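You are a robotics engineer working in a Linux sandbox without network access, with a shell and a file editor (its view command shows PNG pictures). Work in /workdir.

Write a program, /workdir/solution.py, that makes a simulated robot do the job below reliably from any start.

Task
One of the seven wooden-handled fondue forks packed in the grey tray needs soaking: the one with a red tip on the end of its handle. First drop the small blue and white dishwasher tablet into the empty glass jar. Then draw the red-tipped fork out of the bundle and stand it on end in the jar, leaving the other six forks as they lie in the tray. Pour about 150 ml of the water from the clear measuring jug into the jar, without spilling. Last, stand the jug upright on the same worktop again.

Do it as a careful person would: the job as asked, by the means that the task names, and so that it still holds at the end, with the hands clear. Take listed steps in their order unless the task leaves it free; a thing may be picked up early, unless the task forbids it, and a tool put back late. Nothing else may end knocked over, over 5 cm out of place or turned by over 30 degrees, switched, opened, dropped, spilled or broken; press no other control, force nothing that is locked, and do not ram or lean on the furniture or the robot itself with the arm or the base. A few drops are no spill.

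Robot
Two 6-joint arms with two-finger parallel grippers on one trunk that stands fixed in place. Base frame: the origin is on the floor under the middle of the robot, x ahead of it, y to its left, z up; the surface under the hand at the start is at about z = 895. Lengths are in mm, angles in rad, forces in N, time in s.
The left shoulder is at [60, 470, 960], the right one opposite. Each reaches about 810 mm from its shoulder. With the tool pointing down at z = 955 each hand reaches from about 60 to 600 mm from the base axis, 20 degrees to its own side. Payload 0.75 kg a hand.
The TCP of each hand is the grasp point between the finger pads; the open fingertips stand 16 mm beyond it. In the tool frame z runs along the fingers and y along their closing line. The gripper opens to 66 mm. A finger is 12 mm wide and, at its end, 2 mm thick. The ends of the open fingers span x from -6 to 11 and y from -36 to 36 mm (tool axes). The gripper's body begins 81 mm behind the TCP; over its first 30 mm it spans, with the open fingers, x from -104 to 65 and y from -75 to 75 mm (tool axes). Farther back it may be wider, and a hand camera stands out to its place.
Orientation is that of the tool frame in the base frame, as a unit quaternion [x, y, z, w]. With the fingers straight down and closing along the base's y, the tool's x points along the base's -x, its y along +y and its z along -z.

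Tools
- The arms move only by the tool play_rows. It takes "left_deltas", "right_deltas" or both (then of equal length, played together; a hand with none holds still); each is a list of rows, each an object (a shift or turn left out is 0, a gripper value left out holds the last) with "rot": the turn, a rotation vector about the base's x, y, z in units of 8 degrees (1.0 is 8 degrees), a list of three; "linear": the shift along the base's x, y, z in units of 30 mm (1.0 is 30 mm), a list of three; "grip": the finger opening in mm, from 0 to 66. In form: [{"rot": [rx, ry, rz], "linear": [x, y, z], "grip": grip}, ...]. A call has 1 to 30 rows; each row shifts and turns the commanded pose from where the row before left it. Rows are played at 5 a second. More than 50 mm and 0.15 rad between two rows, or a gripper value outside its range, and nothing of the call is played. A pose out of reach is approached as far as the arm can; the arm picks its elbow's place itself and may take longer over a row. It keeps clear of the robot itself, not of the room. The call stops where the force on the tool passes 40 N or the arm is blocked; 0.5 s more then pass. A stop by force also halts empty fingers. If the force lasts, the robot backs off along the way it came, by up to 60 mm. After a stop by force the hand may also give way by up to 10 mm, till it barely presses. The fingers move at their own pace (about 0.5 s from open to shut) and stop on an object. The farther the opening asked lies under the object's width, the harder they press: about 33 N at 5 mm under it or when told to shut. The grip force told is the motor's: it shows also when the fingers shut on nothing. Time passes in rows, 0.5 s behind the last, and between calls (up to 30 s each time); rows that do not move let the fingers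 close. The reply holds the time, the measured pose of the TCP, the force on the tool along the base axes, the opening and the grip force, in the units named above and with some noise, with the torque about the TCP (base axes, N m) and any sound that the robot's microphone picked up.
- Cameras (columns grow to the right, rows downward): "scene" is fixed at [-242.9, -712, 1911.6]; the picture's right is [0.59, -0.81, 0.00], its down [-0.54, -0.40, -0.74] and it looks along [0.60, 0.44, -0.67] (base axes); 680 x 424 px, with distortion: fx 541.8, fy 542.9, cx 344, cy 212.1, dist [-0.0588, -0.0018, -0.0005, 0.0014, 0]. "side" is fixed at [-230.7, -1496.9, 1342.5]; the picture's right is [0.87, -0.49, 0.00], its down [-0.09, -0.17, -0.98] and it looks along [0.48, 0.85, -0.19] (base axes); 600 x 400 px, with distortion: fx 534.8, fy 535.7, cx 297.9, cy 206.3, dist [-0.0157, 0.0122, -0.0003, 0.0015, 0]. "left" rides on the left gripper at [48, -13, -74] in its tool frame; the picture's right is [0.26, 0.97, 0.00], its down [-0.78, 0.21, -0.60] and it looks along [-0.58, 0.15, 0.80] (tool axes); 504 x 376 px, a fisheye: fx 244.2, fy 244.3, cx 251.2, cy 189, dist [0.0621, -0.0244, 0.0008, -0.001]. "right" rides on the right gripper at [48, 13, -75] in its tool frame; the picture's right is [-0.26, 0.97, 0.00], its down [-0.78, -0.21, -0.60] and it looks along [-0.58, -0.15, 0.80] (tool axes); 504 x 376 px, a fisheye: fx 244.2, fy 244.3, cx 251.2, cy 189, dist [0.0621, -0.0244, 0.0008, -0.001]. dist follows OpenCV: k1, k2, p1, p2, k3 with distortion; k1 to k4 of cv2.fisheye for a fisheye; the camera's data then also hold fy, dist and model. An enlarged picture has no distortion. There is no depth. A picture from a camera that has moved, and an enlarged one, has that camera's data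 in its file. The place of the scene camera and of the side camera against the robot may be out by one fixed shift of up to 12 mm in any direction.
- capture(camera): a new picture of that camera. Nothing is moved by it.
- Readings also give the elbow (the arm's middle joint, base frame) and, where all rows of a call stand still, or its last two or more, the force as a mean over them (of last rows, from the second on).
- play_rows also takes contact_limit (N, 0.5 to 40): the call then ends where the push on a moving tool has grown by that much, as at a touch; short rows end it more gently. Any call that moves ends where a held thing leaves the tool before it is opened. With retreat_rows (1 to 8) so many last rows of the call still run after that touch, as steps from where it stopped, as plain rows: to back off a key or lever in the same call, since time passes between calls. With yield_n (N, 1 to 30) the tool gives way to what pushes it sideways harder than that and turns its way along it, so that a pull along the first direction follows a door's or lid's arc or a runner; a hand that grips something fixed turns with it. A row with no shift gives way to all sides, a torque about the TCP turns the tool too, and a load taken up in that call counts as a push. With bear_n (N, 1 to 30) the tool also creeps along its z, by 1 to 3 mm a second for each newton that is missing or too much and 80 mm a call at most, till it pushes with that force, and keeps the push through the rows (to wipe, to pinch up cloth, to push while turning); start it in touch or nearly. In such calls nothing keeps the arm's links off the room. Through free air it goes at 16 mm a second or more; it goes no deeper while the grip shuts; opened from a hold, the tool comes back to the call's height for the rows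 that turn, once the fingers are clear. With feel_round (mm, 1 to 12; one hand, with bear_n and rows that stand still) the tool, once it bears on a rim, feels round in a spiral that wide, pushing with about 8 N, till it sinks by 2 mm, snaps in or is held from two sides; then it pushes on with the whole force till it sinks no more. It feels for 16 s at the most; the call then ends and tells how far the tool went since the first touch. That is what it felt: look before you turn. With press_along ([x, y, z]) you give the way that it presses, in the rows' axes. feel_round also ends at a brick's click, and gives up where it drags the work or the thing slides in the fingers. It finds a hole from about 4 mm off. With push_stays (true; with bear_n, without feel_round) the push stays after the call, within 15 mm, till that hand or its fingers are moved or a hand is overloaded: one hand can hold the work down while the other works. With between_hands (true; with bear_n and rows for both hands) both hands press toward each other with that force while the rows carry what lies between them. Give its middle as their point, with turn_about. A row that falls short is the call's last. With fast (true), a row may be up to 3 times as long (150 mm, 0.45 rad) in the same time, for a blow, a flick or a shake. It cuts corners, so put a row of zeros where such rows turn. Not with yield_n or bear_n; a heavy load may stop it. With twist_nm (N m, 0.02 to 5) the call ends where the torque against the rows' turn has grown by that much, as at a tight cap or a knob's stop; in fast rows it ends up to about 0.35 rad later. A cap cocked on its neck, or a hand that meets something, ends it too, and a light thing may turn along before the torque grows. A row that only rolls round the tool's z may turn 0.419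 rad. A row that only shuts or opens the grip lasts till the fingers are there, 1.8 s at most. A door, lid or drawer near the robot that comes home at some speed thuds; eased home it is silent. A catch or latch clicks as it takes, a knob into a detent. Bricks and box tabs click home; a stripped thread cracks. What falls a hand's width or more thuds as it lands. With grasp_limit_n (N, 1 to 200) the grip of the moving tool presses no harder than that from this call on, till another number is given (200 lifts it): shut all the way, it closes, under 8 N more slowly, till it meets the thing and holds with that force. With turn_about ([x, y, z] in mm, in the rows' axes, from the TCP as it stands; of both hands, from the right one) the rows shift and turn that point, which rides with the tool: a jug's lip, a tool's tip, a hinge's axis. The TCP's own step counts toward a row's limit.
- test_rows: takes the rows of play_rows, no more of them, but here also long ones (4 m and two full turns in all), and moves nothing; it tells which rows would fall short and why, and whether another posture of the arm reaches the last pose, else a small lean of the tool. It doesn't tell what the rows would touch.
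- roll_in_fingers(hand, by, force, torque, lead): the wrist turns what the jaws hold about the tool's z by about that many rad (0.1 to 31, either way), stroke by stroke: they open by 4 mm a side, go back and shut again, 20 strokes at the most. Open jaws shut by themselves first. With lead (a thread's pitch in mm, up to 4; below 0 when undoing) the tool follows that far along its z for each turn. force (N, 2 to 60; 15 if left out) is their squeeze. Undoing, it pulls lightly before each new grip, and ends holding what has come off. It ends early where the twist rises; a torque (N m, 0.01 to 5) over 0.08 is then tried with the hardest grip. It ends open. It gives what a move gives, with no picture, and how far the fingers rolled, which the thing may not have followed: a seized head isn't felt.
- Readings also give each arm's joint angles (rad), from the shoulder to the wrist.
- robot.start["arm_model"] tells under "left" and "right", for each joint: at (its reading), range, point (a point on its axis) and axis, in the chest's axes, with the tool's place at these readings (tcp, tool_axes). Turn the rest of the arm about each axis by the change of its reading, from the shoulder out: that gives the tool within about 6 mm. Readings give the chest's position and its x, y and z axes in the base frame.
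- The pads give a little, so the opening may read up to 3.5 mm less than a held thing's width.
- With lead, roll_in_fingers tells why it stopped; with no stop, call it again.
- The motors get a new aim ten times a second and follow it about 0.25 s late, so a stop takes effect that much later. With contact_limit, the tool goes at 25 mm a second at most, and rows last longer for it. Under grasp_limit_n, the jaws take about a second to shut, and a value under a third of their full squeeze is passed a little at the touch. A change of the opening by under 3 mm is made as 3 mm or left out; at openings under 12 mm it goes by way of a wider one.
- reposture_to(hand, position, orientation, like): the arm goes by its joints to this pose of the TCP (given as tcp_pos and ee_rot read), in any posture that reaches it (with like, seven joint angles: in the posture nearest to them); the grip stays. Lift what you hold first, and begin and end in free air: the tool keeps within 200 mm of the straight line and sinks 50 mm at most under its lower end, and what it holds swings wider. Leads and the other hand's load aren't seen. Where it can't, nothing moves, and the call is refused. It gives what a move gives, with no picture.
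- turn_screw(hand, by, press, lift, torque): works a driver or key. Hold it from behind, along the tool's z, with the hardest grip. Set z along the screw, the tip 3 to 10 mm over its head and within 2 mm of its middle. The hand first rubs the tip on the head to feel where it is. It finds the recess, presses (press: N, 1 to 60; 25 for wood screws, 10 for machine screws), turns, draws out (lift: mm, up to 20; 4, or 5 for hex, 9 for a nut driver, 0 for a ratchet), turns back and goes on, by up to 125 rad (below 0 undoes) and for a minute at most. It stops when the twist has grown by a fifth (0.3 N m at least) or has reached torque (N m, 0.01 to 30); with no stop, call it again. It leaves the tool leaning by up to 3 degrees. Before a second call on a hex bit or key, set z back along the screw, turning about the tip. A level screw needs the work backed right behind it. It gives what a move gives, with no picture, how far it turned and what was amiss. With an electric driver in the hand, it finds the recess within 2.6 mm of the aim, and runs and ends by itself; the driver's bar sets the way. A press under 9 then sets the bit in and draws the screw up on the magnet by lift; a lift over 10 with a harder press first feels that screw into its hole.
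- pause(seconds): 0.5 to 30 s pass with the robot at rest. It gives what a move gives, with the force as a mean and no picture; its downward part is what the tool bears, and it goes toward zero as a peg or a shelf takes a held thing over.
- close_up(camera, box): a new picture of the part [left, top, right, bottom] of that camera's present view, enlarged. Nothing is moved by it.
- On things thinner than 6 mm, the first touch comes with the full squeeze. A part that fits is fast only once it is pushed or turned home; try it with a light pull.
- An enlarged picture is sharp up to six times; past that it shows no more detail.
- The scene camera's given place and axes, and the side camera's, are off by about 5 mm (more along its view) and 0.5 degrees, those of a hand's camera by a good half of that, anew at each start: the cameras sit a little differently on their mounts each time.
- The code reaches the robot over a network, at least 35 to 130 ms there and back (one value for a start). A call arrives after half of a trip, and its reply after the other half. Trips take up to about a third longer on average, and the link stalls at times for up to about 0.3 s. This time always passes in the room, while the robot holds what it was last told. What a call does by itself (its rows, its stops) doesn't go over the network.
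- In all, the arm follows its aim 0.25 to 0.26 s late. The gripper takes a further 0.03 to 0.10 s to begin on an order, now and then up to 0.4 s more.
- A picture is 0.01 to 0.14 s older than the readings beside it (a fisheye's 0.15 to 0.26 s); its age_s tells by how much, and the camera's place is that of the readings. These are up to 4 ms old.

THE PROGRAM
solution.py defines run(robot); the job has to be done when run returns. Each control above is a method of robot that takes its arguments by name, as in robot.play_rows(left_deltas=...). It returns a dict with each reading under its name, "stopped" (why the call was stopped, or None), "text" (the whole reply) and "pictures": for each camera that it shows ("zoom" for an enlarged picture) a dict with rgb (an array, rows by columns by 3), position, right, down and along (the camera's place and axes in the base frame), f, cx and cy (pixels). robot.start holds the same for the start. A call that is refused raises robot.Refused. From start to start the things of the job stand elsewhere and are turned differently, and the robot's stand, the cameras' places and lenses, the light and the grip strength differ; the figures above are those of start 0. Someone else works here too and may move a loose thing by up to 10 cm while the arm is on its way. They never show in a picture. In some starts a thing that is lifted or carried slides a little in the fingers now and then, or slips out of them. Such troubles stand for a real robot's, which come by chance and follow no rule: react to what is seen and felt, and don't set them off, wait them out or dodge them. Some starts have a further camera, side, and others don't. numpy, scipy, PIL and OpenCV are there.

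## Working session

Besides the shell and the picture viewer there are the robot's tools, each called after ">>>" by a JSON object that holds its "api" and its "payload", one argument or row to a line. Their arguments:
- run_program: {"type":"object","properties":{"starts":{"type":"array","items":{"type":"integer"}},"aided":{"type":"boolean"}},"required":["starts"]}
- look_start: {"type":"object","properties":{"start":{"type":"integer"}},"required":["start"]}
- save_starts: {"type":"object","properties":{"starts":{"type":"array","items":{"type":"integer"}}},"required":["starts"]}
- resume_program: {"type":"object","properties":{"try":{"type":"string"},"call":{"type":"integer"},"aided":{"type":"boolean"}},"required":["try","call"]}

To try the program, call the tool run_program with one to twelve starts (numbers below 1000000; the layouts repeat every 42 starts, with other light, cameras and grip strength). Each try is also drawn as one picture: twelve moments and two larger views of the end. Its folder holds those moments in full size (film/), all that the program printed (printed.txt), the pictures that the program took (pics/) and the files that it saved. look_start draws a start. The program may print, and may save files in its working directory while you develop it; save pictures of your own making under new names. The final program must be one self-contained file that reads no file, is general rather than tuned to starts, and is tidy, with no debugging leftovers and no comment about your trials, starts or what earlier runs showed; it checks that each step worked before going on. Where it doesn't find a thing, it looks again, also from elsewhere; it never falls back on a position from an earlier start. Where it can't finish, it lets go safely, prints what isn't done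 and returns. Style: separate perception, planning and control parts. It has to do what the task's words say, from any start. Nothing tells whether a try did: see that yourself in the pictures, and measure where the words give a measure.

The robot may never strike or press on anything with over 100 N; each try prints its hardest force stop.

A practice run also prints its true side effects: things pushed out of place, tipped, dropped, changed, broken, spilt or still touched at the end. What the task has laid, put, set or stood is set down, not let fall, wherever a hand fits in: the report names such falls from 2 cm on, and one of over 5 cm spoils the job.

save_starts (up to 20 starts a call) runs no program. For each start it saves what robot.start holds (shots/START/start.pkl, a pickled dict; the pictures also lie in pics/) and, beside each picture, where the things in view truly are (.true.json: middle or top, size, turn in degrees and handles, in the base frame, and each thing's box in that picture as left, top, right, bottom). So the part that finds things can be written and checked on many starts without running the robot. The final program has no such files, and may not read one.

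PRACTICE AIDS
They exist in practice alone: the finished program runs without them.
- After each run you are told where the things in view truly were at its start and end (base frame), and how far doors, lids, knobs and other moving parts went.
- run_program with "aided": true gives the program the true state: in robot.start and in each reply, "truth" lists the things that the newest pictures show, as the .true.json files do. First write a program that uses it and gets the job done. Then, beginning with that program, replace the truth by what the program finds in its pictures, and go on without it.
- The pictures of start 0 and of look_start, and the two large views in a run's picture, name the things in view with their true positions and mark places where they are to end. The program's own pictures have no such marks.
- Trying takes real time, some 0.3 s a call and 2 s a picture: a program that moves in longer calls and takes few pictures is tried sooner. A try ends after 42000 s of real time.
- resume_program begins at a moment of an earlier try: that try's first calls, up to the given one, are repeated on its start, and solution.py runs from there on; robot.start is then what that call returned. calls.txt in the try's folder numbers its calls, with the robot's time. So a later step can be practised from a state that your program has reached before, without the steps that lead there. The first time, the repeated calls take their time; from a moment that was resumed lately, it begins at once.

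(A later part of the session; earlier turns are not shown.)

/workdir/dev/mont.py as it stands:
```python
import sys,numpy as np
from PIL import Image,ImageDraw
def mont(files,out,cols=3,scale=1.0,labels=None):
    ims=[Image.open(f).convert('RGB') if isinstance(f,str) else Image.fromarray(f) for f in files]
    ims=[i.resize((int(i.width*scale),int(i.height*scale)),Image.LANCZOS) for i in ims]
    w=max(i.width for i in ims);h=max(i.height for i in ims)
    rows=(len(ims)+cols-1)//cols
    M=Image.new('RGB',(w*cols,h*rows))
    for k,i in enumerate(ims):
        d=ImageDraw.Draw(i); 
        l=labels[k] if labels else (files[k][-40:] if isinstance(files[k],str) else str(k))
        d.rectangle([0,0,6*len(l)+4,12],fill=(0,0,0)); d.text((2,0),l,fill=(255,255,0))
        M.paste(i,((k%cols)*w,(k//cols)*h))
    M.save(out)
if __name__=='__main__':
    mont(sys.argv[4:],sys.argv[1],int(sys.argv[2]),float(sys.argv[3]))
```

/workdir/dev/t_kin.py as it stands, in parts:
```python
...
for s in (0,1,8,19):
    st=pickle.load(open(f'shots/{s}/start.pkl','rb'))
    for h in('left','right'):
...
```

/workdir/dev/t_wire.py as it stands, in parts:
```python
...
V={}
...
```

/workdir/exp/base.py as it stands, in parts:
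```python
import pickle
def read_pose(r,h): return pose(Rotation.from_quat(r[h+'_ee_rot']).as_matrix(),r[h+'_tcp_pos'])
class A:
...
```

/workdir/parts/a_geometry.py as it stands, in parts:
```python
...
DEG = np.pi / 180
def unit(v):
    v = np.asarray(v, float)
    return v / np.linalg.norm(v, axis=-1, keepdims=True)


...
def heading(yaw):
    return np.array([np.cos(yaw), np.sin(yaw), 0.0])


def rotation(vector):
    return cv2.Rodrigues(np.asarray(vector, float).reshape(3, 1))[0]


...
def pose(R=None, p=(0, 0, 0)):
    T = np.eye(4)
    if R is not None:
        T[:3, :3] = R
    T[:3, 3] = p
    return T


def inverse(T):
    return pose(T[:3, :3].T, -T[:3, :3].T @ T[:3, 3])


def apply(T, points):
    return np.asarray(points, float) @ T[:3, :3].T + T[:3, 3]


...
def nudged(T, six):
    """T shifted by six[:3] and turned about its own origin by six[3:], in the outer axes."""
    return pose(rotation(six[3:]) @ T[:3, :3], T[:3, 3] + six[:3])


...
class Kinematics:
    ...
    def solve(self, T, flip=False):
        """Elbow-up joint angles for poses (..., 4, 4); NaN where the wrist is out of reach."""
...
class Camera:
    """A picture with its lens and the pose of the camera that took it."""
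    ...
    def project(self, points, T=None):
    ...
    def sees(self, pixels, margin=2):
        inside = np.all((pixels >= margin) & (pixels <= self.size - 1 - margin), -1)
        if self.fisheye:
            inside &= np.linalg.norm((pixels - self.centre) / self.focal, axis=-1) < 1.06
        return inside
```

View /workdir/out/m.png

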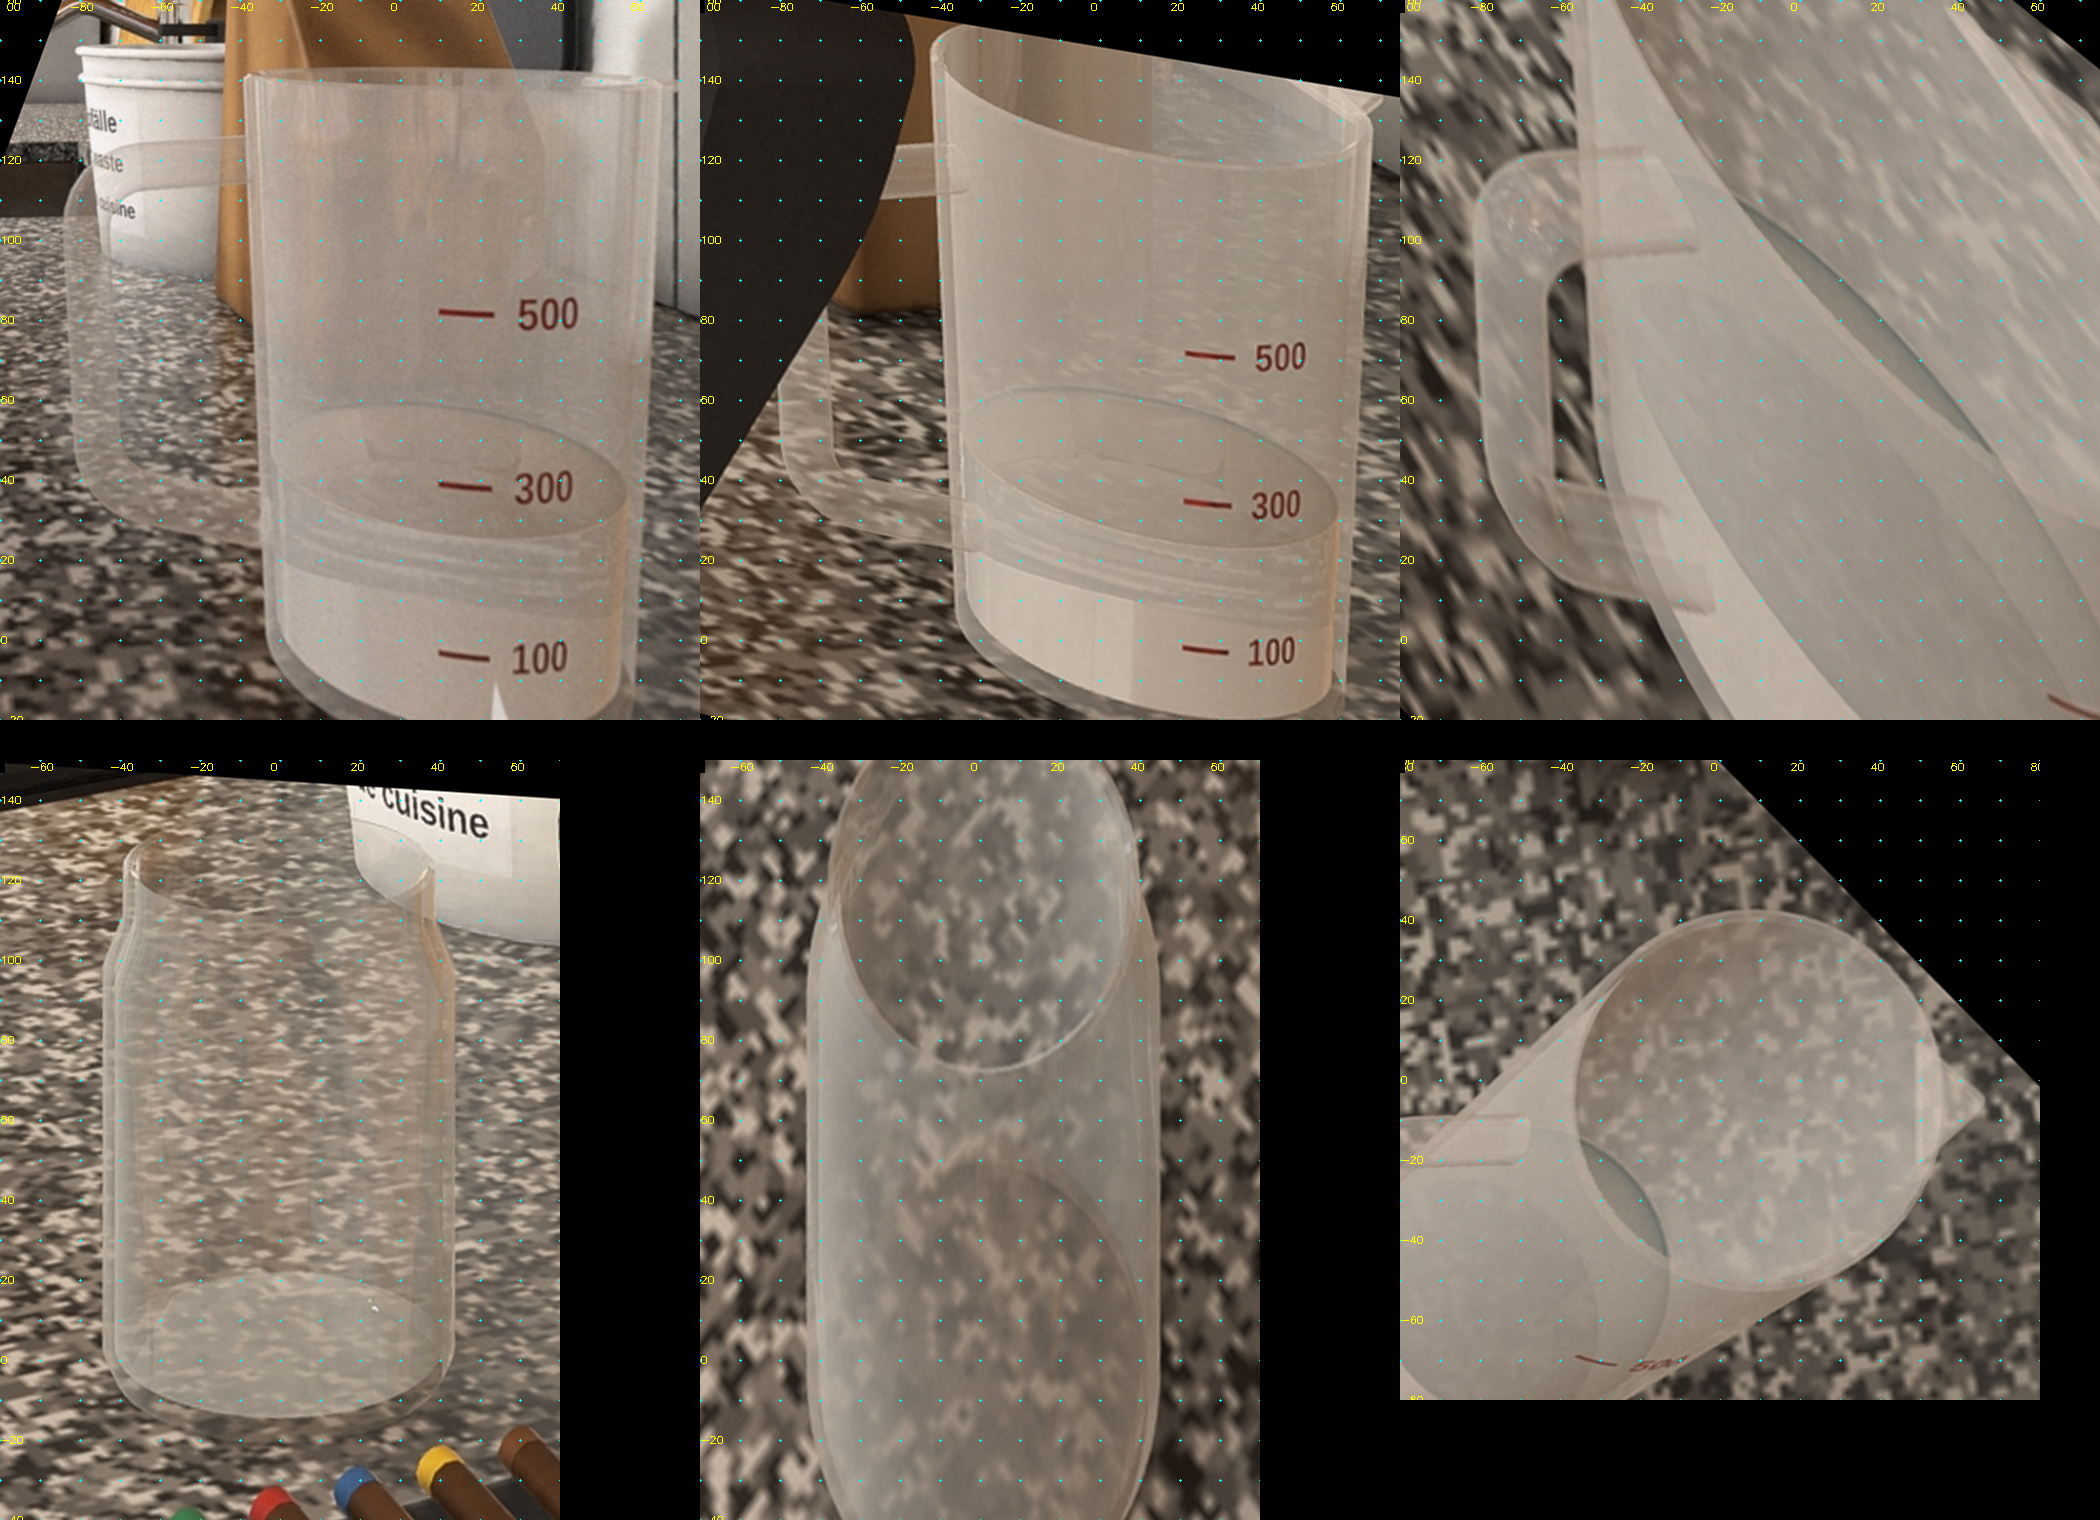

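```bash
cd /workdir; cat > dev/t_wire2.py <<'E'
__name__='x'; exec(open('dev/t_wire.py').read())
def crop(c,P,r,s,curves):
    u=c.project(P); f=c.focal[0]/np.linalg.norm(P-c.position); k=s/f
    A=np.array([[k,0,r*s-u[0]*k],[0,k,r*s-u[1]*k]])
    im=cv2.warpAffine(c.rgb,A,(int(2*r*s),int(2*r*s)),flags=cv2.INTER_CUBIC)
    for C in curves:
        for p in c.project(C)@A[:,:2].T+A[:,2]: cv2.circle(im,(int(p[0]*8),int(p[1]*8)),8,(0,255,0),-1,cv2.LINE_AA,3)
    return im
def ring(r,z,n=48): a=np.arange(n)*2*np.pi/n; return np.c_[r*np.cos(a),r*np.sin(a),np.full(n,z)]
def line(P,step=4):
    P=np.array(P,float); return np.concatenate([np.linspace(a,b,int(np.linalg.norm(b-a)/step)+1) for a,b in zip(P,P[1:])])
yaw=-9*DEG; u=heading(yaw); v=np.cross(Z,u)
o=np.array([593+11.4*0.99+12.5,-184-1.8-10,895.])+11*u-4.5*v
print(o-[12.5,-10,0]-[593,-184,895], (o-[12.5,-10,0]-[593,-184,895])@u)
T=pose(rotation(Z*yaw),o)
cur=[ring(48,140),ring(44,0),ring(42.5,42),line([[-47,0,119],[-73,0,117.5],[-83,0,114],[-88,0,105],[-86,0,50],[-82,0,40],[-73,0,34.5],[-45,0,29]]),line([[46,14,140],[58,0,140],[46,-14,140]])]
cur=[apply(T,c) for c in cur]
ims=[crop(V[k],o+[-15,0,70],95,3.4,cur) for k in('handzoom',('side','measuring jug'),('scene','measuring jug'),('h',7),('h',8),('h',3))]
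mont(ims,'out/m.png',3,labels=['']*9)
E
python3 dev/t_wire2.py
```

```text
[21.44661665 -7.96537665  0.        ] 22.428632649029147
```

View /workdir/out/m.png

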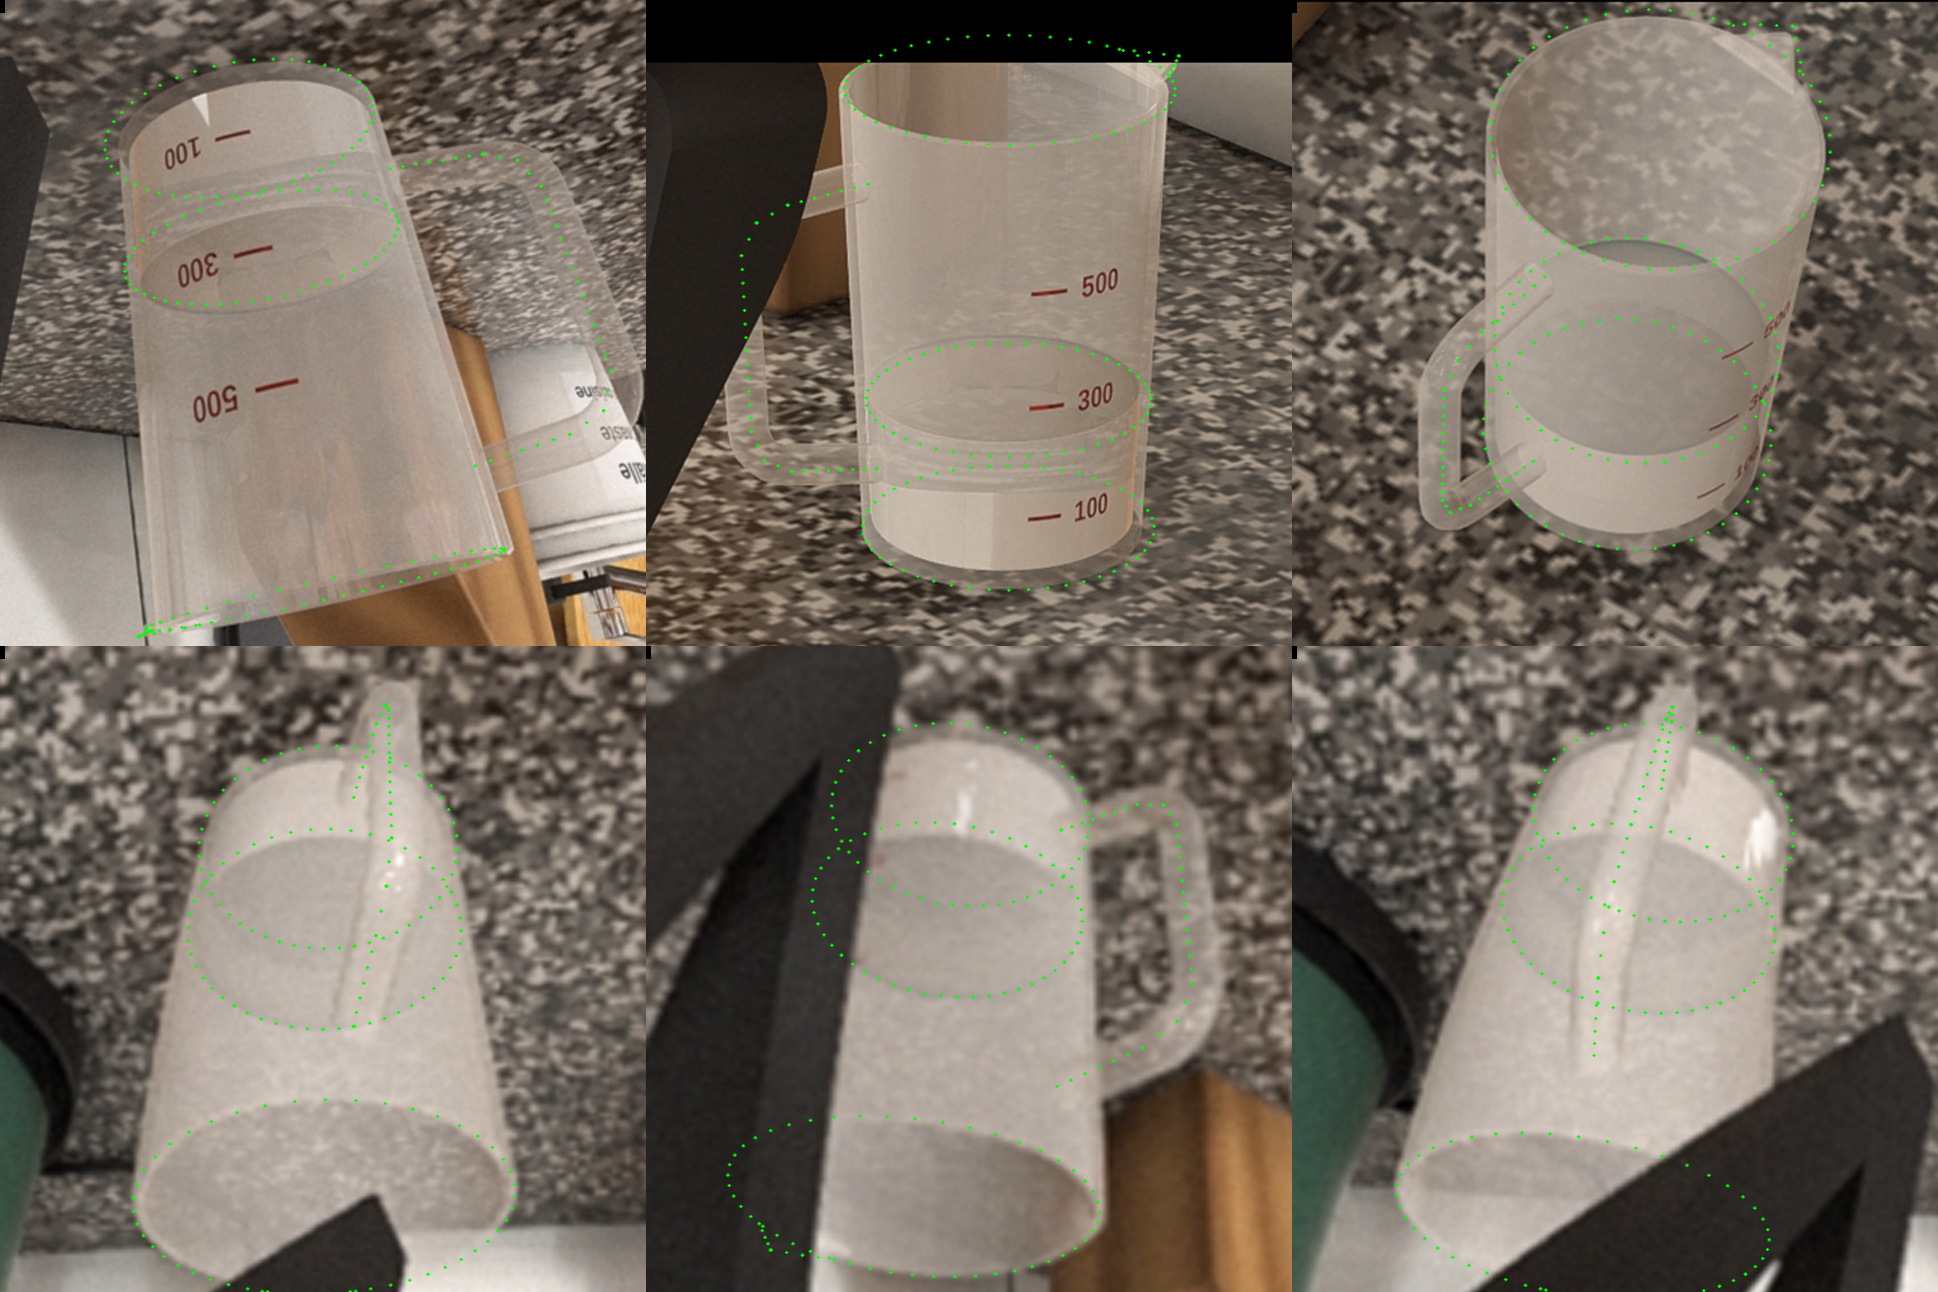

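```bash
cd /workdir; cat > dev/t_cab.py <<'E'
import sys,pickle; sys.path.insert(0,'dev')
exec(open('parts/a_geometry.py').read())
from mont import mont
st=pickle.load(open('shots/0/start.pkl','rb'))
a=Camera(st['pictures']['scene']);b=Camera(st['pictures']['side'])
st2=pickle.load(open('shots/42/start.pkl','rb')); c=Camera(st2['pictures']['scene']); d=Camera(st2['pictures']['side'])
ims=[]
for cam in(a,b,c,d):
    im=cv2.resize(cam.rgb,None,fx=1.4,fy=1.4)
    for x,z,col in((560,1400,(0,255,0)),(560,1450,(0,255,255)),(520,1400,(255,0,255)),(900,895,(255,255,0)),(280,895,(255,0,0))):
        P=np.c_[np.full(60,x),np.linspace(-900,900,60),np.full(60,z)]
        P=P[(P-cam.position)@cam.T[:3,2]>300]
        for p in cam.project(P)*1.4: cv2.circle(im,(int(p[0]),int(p[1])),1,col,-1)
    ims.append(im)
mont(ims,'out/m.png',2,labels=['']*4)
E
python3 dev/t_cab.py
```

```text
(no output)
```

View /workdir/out/m.png

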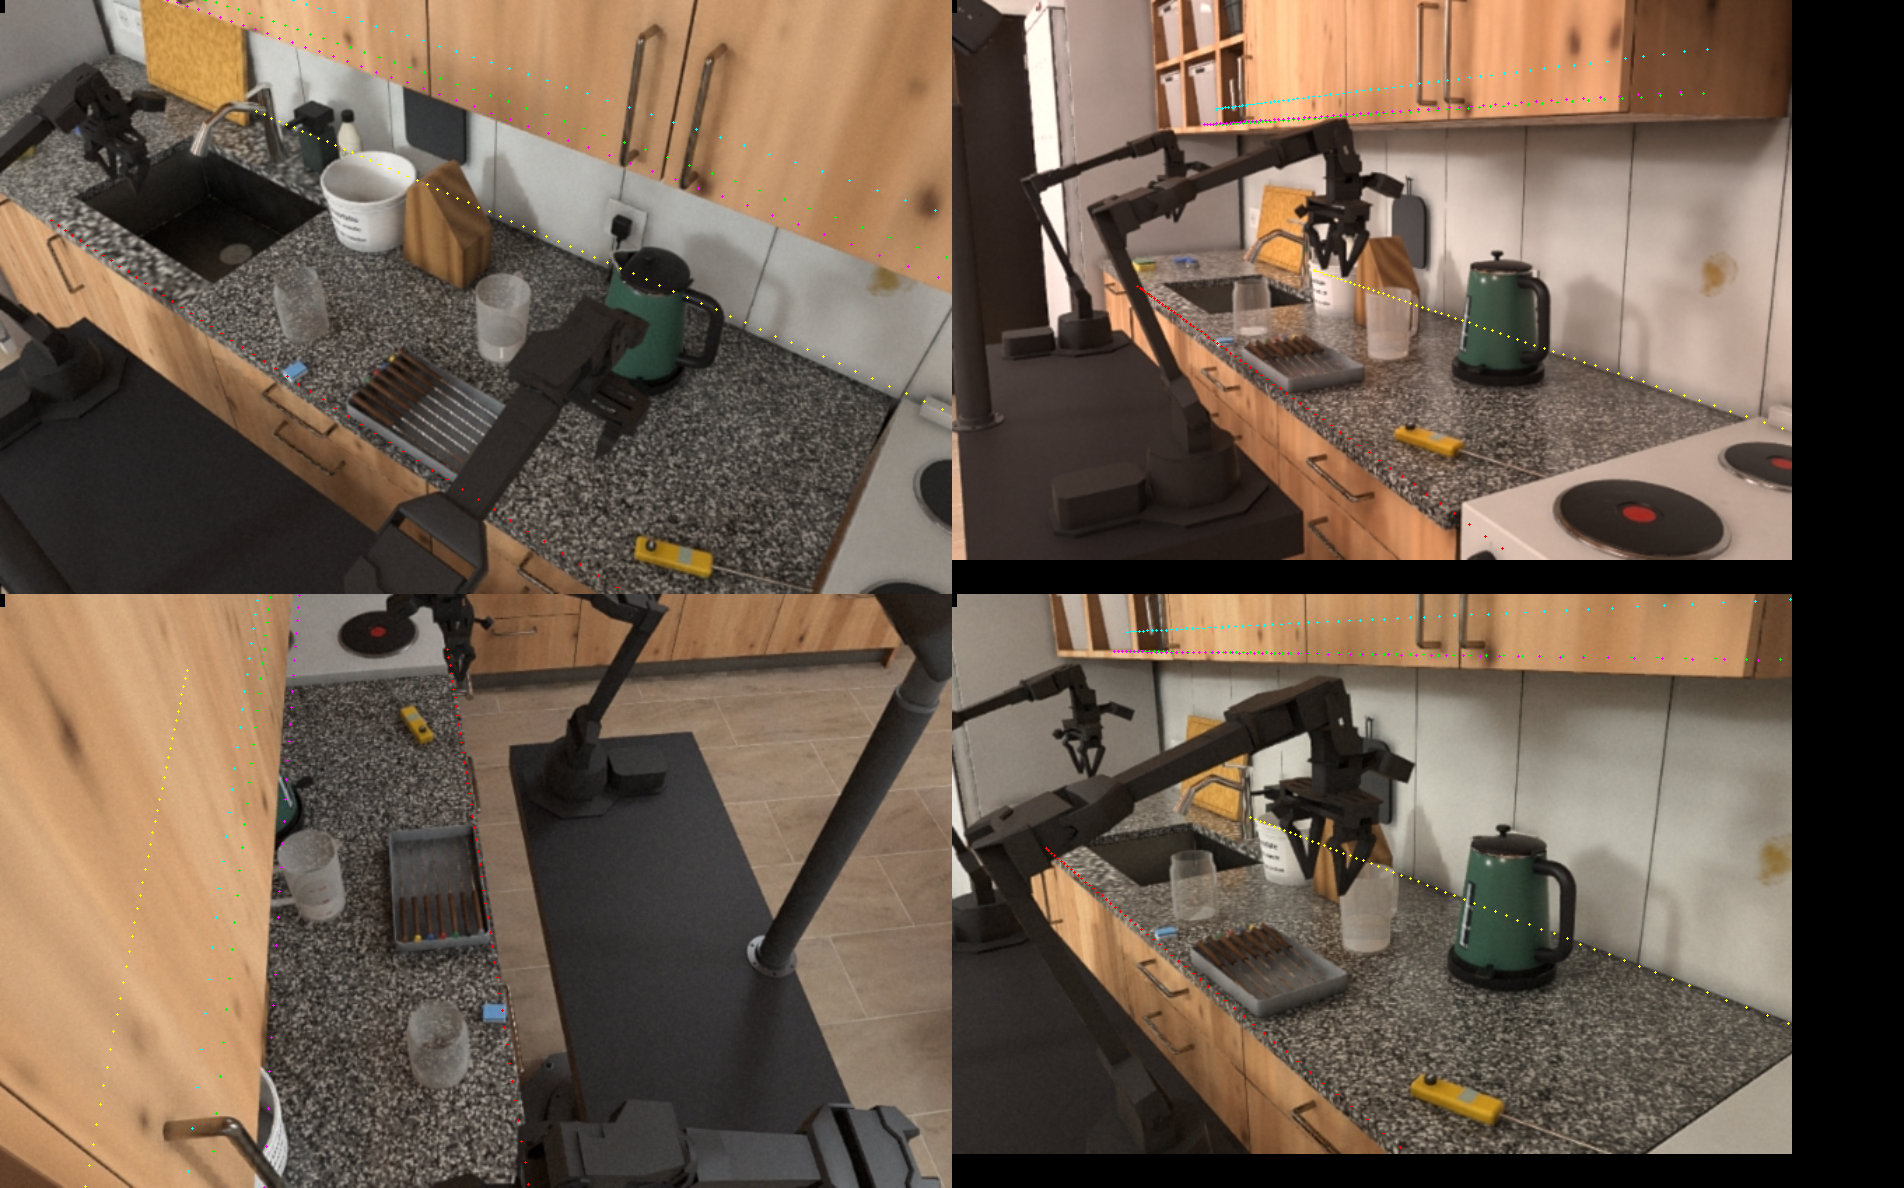

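```bash
cd /workdir; cat > dev/t_fing.py <<'E'
import sys,pickle,os; sys.path.insert(0,'dev')
exec(open('parts/a_geometry.py').read())
from mont import mont
def rp(r,h): return pose(Rotation.from_quat(r[h+'_ee_rot']).as_matrix(),r[h+'_tcp_pos'])
Ms=[]
S=sorted(int(x) for x in os.listdir('shots'))
St=[pickle.load(open(f'shots/{s}/start.pkl','rb')) for s in S]
for h in('left','right'):
    M=np.array([inverse(rp(st,h))@Camera(st['pictures'][h]).T for st in St]); print(h,M.mean(0).round(4),M.std(0)[:3,3])
    Ms.append(pose(Rotation.from_matrix(M[:,:3,:3]).mean().as_matrix(),M[:,:3,3].mean(0)))
print([ (st['pictures']['left']['f'],st['pictures']['left']['rgb'].shape,st['pictures']['scene']['rgb'].shape,st['pictures']['scene']['f']) for st in St[:8]])
# view on the plane of the inner faces y=+-33, in tool x,z
s=8
xs,zs=np.meshgrid(np.arange(-45*s,45*s)/s,np.arange(-70*s,30*s)/s)
ims=[]
for y in(-33,33):
    acc=[]
    for st in St:
        for h,M,sg in(('left',Ms[0],-1),('right',Ms[1],1)):
            c=Camera(st['pictures'][h]); uv=c.project(np.stack([xs,0*xs+y*sg,zs],-1),M).astype(np.float32)
            acc.append(cv2.remap(c.rgb,uv[...,0],uv[...,1],cv2.INTER_LINEAR).astype(np.float32))
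    for im in(np.mean(acc,0),acc[1]):
        im=(255*(im/255)**0.6).astype(np.uint8)
        for x in range(-40,45,5):
            for z in range(-70,30,5): cv2.circle(im,((x+45)*s,(z+70)*s),1,(0,255,255) if x%10==0 and z%10==0 else (255,0,0),-1)
        for x in range(-40,45,10): cv2.putText(im,str(x),((x+45)*s-8,22),0,0.4,(255,255,0))
        for z in range(-60,30,10): cv2.putText(im,str(z),(0,(z+70)*s),0,0.4,(255,255,0))
        ims.append(im)
mont(ims,'out/m.png',2,labels=['']*4)
E
python3 dev/t_fing.py
```

```text
left [[ 2.56000e-01 -7.75600e-01 -5.77000e-01  4.82644e+01]
 [ 9.66700e-01  2.05400e-01  1.52700e-01 -1.27645e+01]
 [ 1.00000e-04 -5.96900e-01  8.02300e-01 -7.44897e+01]
 [ 0.00000e+00  0.00000e+00  0.00000e+00  1.00000e+00]] [0.39174084 0.39883707 0.17769578]
right [[-2.56000e-01 -7.75500e-01 -5.77200e-01  4.81601e+01]
 [ 9.66700e-01 -2.05500e-01 -1.52600e-01  1.27406e+01]
 [-3.00000e-04 -5.97000e-01  8.02200e-01 -7.43450e+01]
 [ 0.00000e+00  0.00000e+00  0.00000e+00  1.00000e+00]] [0.4270155  0.48581923 0.23553541]
[(244.2, (376, 504, 3), (424, 680, 3), 541.8), (244.2, (376, 504, 3), (424, 680, 3), 423.5), (244.2, (376, 504, 3), (424, 680, 3), 541.8), (244.2, (376, 504, 3), (424, 680, 3), 541.8), (244.2, (376, 504, 3), (424, 680, 3), 541.8), (244.2, (376, 504, 3), (424, 680, 3), 541.8), (244.2, (376, 504, 3), (424, 680, 3), 541.8), (244.2, (376, 504, 3), (424, 680, 3), 541.8)]
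```

View /workdir/out/m.png

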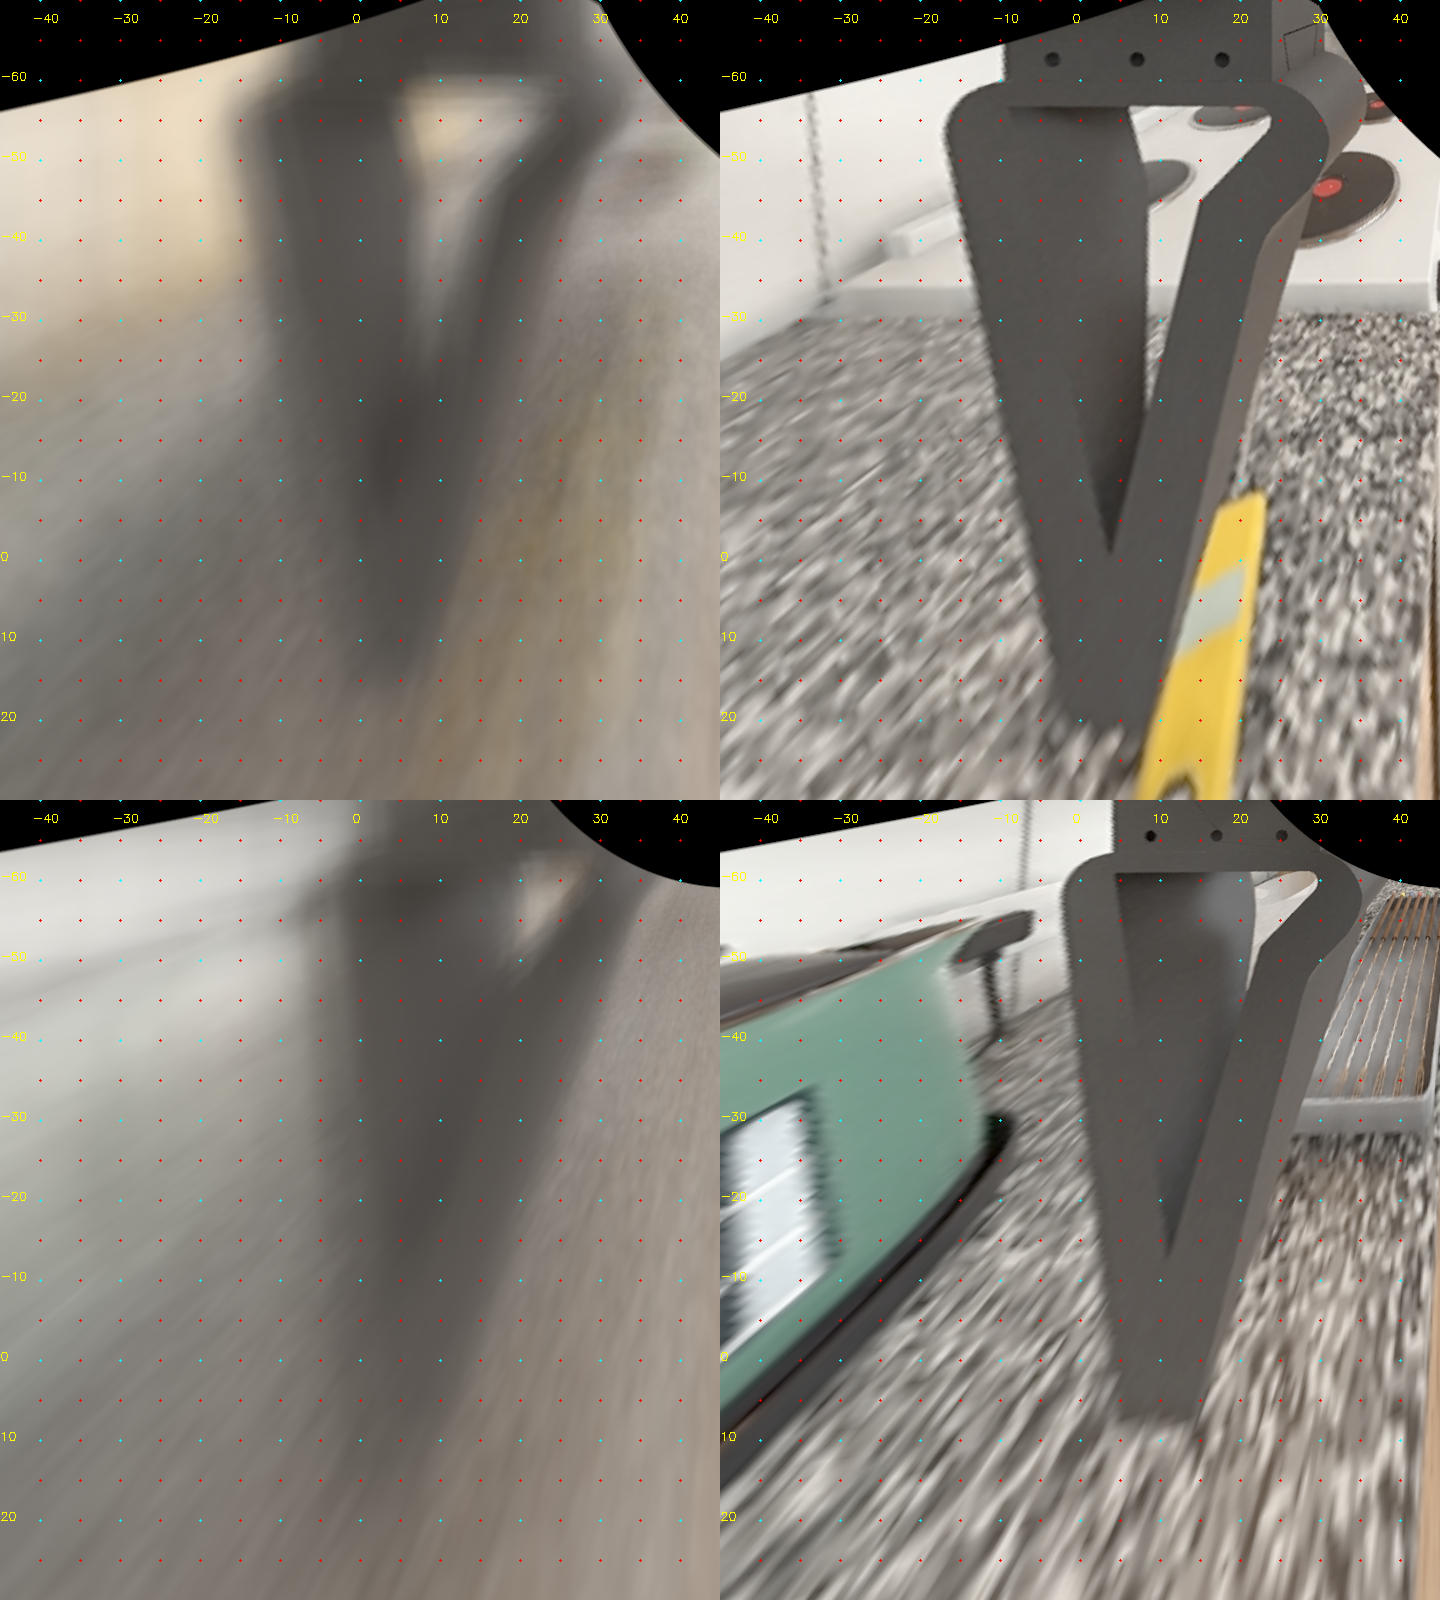

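```bash
cd /workdir; cat > parts/b_outline.py <<'E'


# ======================================================================================
# Perception: fitting the outline of a known shape to pictures
# ======================================================================================


def sample(image, pixels):
    """The picture's values at pixels of any shape (..., 2)."""
    flat = np.asarray(pixels, np.float32).reshape(-1, 2)
    rows = np.resize(flat, (len(flat) // 1024 + 1, 1024, 2))
    values = cv2.remap(image, rows, None, cv2.INTER_LINEAR, borderMode=cv2.BORDER_REPLICATE)
    return values.reshape((-1,) + image.shape[2:])[:len(flat)].reshape(pixels.shape[:-1] + image.shape[2:])


def strokes(points, length=None):
    """A polyline as short straight pieces, shape (n, 2, 3)."""
    points = np.asarray(points, float)
    if length:
        parts = [np.linspace(a, b, max(round(np.linalg.norm(b - a) / length), 1), endpoint=False)
                 for a, b in zip(points, points[1:])]
        points = np.concatenate(parts + [points[-1:]])
    return np.stack([points[:-1], points[1:]], 1)


def edge_evidence(camera, ends, offsets, depth):
    """How much the picture differs between the two sides of each stroke, moved sideways by offsets."""
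    tangent = ends[:, 1] - ends[:, 0]
    normal = unit(tangent[:, ::-1] * [1, -1] + 1e-9)
    step = offsets[1] - offsets[0]
    n = max(int(round(depth / step)), 2)
    across = offsets[0] + (np.arange(len(offsets) + 2 * n - 1) - n + 0.5) * step
    along = np.linspace(0.04, 0.96, 12)
    pixels = (ends[:, None, None, 0] + across[None, :, None, None] * normal[:, None, None]
              + along[None, None, :, None] * tangent[:, None, None])
    values = sample(camera.rgb.astype(np.float32), pixels).astype(float)
    channels = np.stack([values.mean(-1), values[..., 0] - values[..., 2]], -1)
    floor = np.array([3.0, 3.0]) ** 2
    sums = [np.cumsum(np.pad((channels ** k).mean(2), ((0, 0), (1, 0), (0, 0))), 1) for k in (1, 2)]
    mean, square = [(s[:, n:] - s[:, :-n]) / n for s in sums]
    spread = np.maximum(square - mean ** 2, 0) + floor
    both = (spread[:, n:] + spread[:, :-n]) / 2 + (mean[:, n:] - mean[:, :-n]) ** 2 / 4
    score = (np.log(both) - np.log(spread[:, n:] * spread[:, :-n]) / 2).sum(-1)
    score[~camera.sees(pixels[:, n:-n + 1, 6], 3)] = 0
    return score, normal


def fit_outline(outline, cameras, start, spread, reaches, depth=3.0):
    """Adjust the numbers of a shape till its outline lies on edges in the pictures.

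    outline(numbers, camera) gives strokes in space; it is searched for within each of reaches
    (mm) in turn. Returns the numbers and the mean evidence under each picture's strokes.
    """
    start, spread = np.array(start, float), np.array(spread, float)
    numbers = start.copy()
    for reach in reaches:
        grid = np.linspace(-reach, reach, 2 * int(np.clip(reach * 3, 8, 30)) + 1)
        scores, slopes, owner = [], [], []
        for index, camera in enumerate(cameras):
            space = outline(numbers, camera)
            ends = camera.project(space)
            scale = camera.focal[0] / np.median(np.linalg.norm(space[:, 0] - camera.position, axis=1))
            score, normal = edge_evidence(camera, ends, grid * scale, max(depth * scale, 2.5))
            moved = [camera.project(outline(numbers + 0.01 * d, camera)) - ends for d in np.diag(spread)]
            used = camera.sees(ends.mean(1), 4)
            slopes.append((np.einsum("pnek,nk->np", moved, normal) / (0.02 * scale))[used])
            scores.append(np.sqrt(np.maximum(score[used], 0)))
            owner.append(np.full(used.sum(), index))
        score, slope, owner = np.concatenate(scores), np.concatenate(slopes), np.concatenate(owner)
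        if len(score) < 4:
            return numbers, np.zeros(len(cameras))
        step, drawn = np.zeros(len(start)), (numbers - start) / spread
        for width in np.repeat(np.geomspace(reach * 0.7, max(reach / 8, 0.5), 6), 4):
            near = np.exp(-0.5 * ((grid - (slope @ step)[:, None]) / width) ** 2)
            odds = near * np.exp(6 * np.minimum(score, 1.5))
            total = odds.sum(1) + 1e-9
            trust = total / (total + 20 * near.sum(1) + 1e-9) / max(width / 2, 0.5) ** 2
            aim = odds @ grid / total
            step = np.linalg.solve((slope.T * trust) @ slope + np.eye(len(start)), (slope.T * trust) @ aim - drawn)
        numbers = numbers + step * spread
    near = np.abs(grid - (slope @ step)[:, None]) < 0.8
    under = (score * near).max(1)
    return numbers, np.array([under[owner == i].mean() if (owner == i).any() else 0.0 for i in range(len(cameras))])
E
cat > dev/t_fing2.py <<'E'
import sys,pickle,os; sys.path.insert(0,'dev')
exec(open('parts/a_geometry.py').read());exec(open('parts/b_outline.py').read())
from mont import mont
np.set_printoptions(precision=2,suppress=True,linewidth=160)
def rp(r,h): return pose(Rotation.from_quat(r[h+'_ee_rot']).as_matrix(),r[h+'_tcp_pos'])
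S=sorted(int(x) for x in os.listdir('shots'))
St=[pickle.load(open(f'shots/{s}/start.pkl','rb')) for s in S]
MM={}
for h in('left','right'):
    M=np.array([inverse(rp(st,h))@Camera(st['pictures'][h]).T for st in St])
    MM[h]=pose(Rotation.from_matrix(M[:,:3,:3]).mean().as_matrix(),M[:,:3,3].mean(0))
def edges(t,w=33):
    E=[[[t[0],0,14],[t[1],0,-46]],[[-1.5,0,t[2]],[7,0,t[2]]],[[t[3],t[4],14],[t[5],t[6],-34]]]
    out=[]
    for e,n in zip(E,(10,2,8)):
        P=np.linspace(*np.array(e,float),n+1)
        for sg in(-1,1): out.append(strokes((P+[0,w,0])*[1,sg,1]))
    return np.concatenate(out)
t=np.array([-2.9,-12.5,16,8.7,2.5,21.5,12])
cams=[]
for st in St:
    for h in('left','right'):
        c=Camera(st['pictures'][h]); c.T=MM[h]; cams.append(c)
sp=np.r_[[2.5]*3,[0.3*DEG]*3]
def outl(E): return lambda x,c: apply(c.T@inverse(nudged(c.T,x)),E)
xs=np.zeros((len(cams),6))
for it in range(5):
    E=edges(t); sc=[]
    for i,c in enumerate(cams):
        xs[i],s=fit_outline(outl(E),[c],np.zeros(6),sp,(7,3,1.5),depth=1.5); sc.append(s[0])
    m=xs.mean(0); print('mean',m*[1,1,1,57,57,57],'sd',xs.std(0)*[1,1,1,57,57,57],'score',np.percentile(sc,[0,10,50,90]))
    for i,c in enumerate(cams): c.i=i
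    t,s=fit_outline(lambda tt,c: apply(c.T@inverse(nudged(c.T,xs[c.i]-m*[1,0,1,0,1,0])),edges(tt)),cams,t,[2]*7,(3,1.5),depth=1.5); print(t,s.mean())
ims=[]
for i in np.r_[np.argsort(sc)[:3],0,1,2]:
    c=cams[i]; im=cv2.resize(c.rgb,None,fx=1.3,fy=1.3)
    for p in (c.project(outl(edges(t))(xs[i],c)).reshape(-1,2)+.5)*1.3-.5: cv2.circle(im,(int(p[0]*8),int(p[1]*8)),8,(0,255,0),-1,cv2.LINE_AA,3)
    ims.append(im)
mont(ims,'out/m.png',3,labels=['']*6)
E
time python3 dev/t_fing2.py
```

```text
mean [-0.61  0.4   1.57 -0.04  0.05  0.07] sd [2.08 2.07 2.75 0.49 0.13 0.11] score [1.28 1.4  1.56 1.7 ]
[ -1.74 -11.32  16.08  10.64  -3.66  20.9   13.86] 1.5139673479865785
mean [-0.03  0.37  0.04 -0.05  0.    0.06] sd [2.11 1.98 2.75 0.49 0.09 0.15] score [1.23 1.34 1.51 1.66]
[ -1.72 -11.28  16.1   10.98  -4.84  20.99  13.66] 1.4918966734771149
mean [-0.01  0.37  0.02 -0.05 -0.    0.06] sd [2.1  1.97 2.76 0.49 0.08 0.17] score [1.22 1.32 1.5  1.66]
[ -1.7  -11.27  16.1   11.04  -4.97  21.13  13.22] 1.4891219497155745
mean [-0.    0.37  0.01 -0.05 -0.    0.06] sd [2.1  1.96 2.76 0.49 0.08 0.19] score [1.22 1.32 1.5  1.66]
[ -1.7  -11.27  16.1   11.09  -5.1   21.21  12.97] 1.489920484161032
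mean [-0.    0.37  0.   -0.05 -0.    0.06] sd [2.1  1.95 2.76 0.5  0.08 0.19] score [1.21 1.32 1.5  1.66]
[ -1.69 -11.26  16.1   11.12  -5.18  21.26  12.83] 1.4905893974934612
real	0m21.655s
user	0m15.819s
sys	0m0.335s
```

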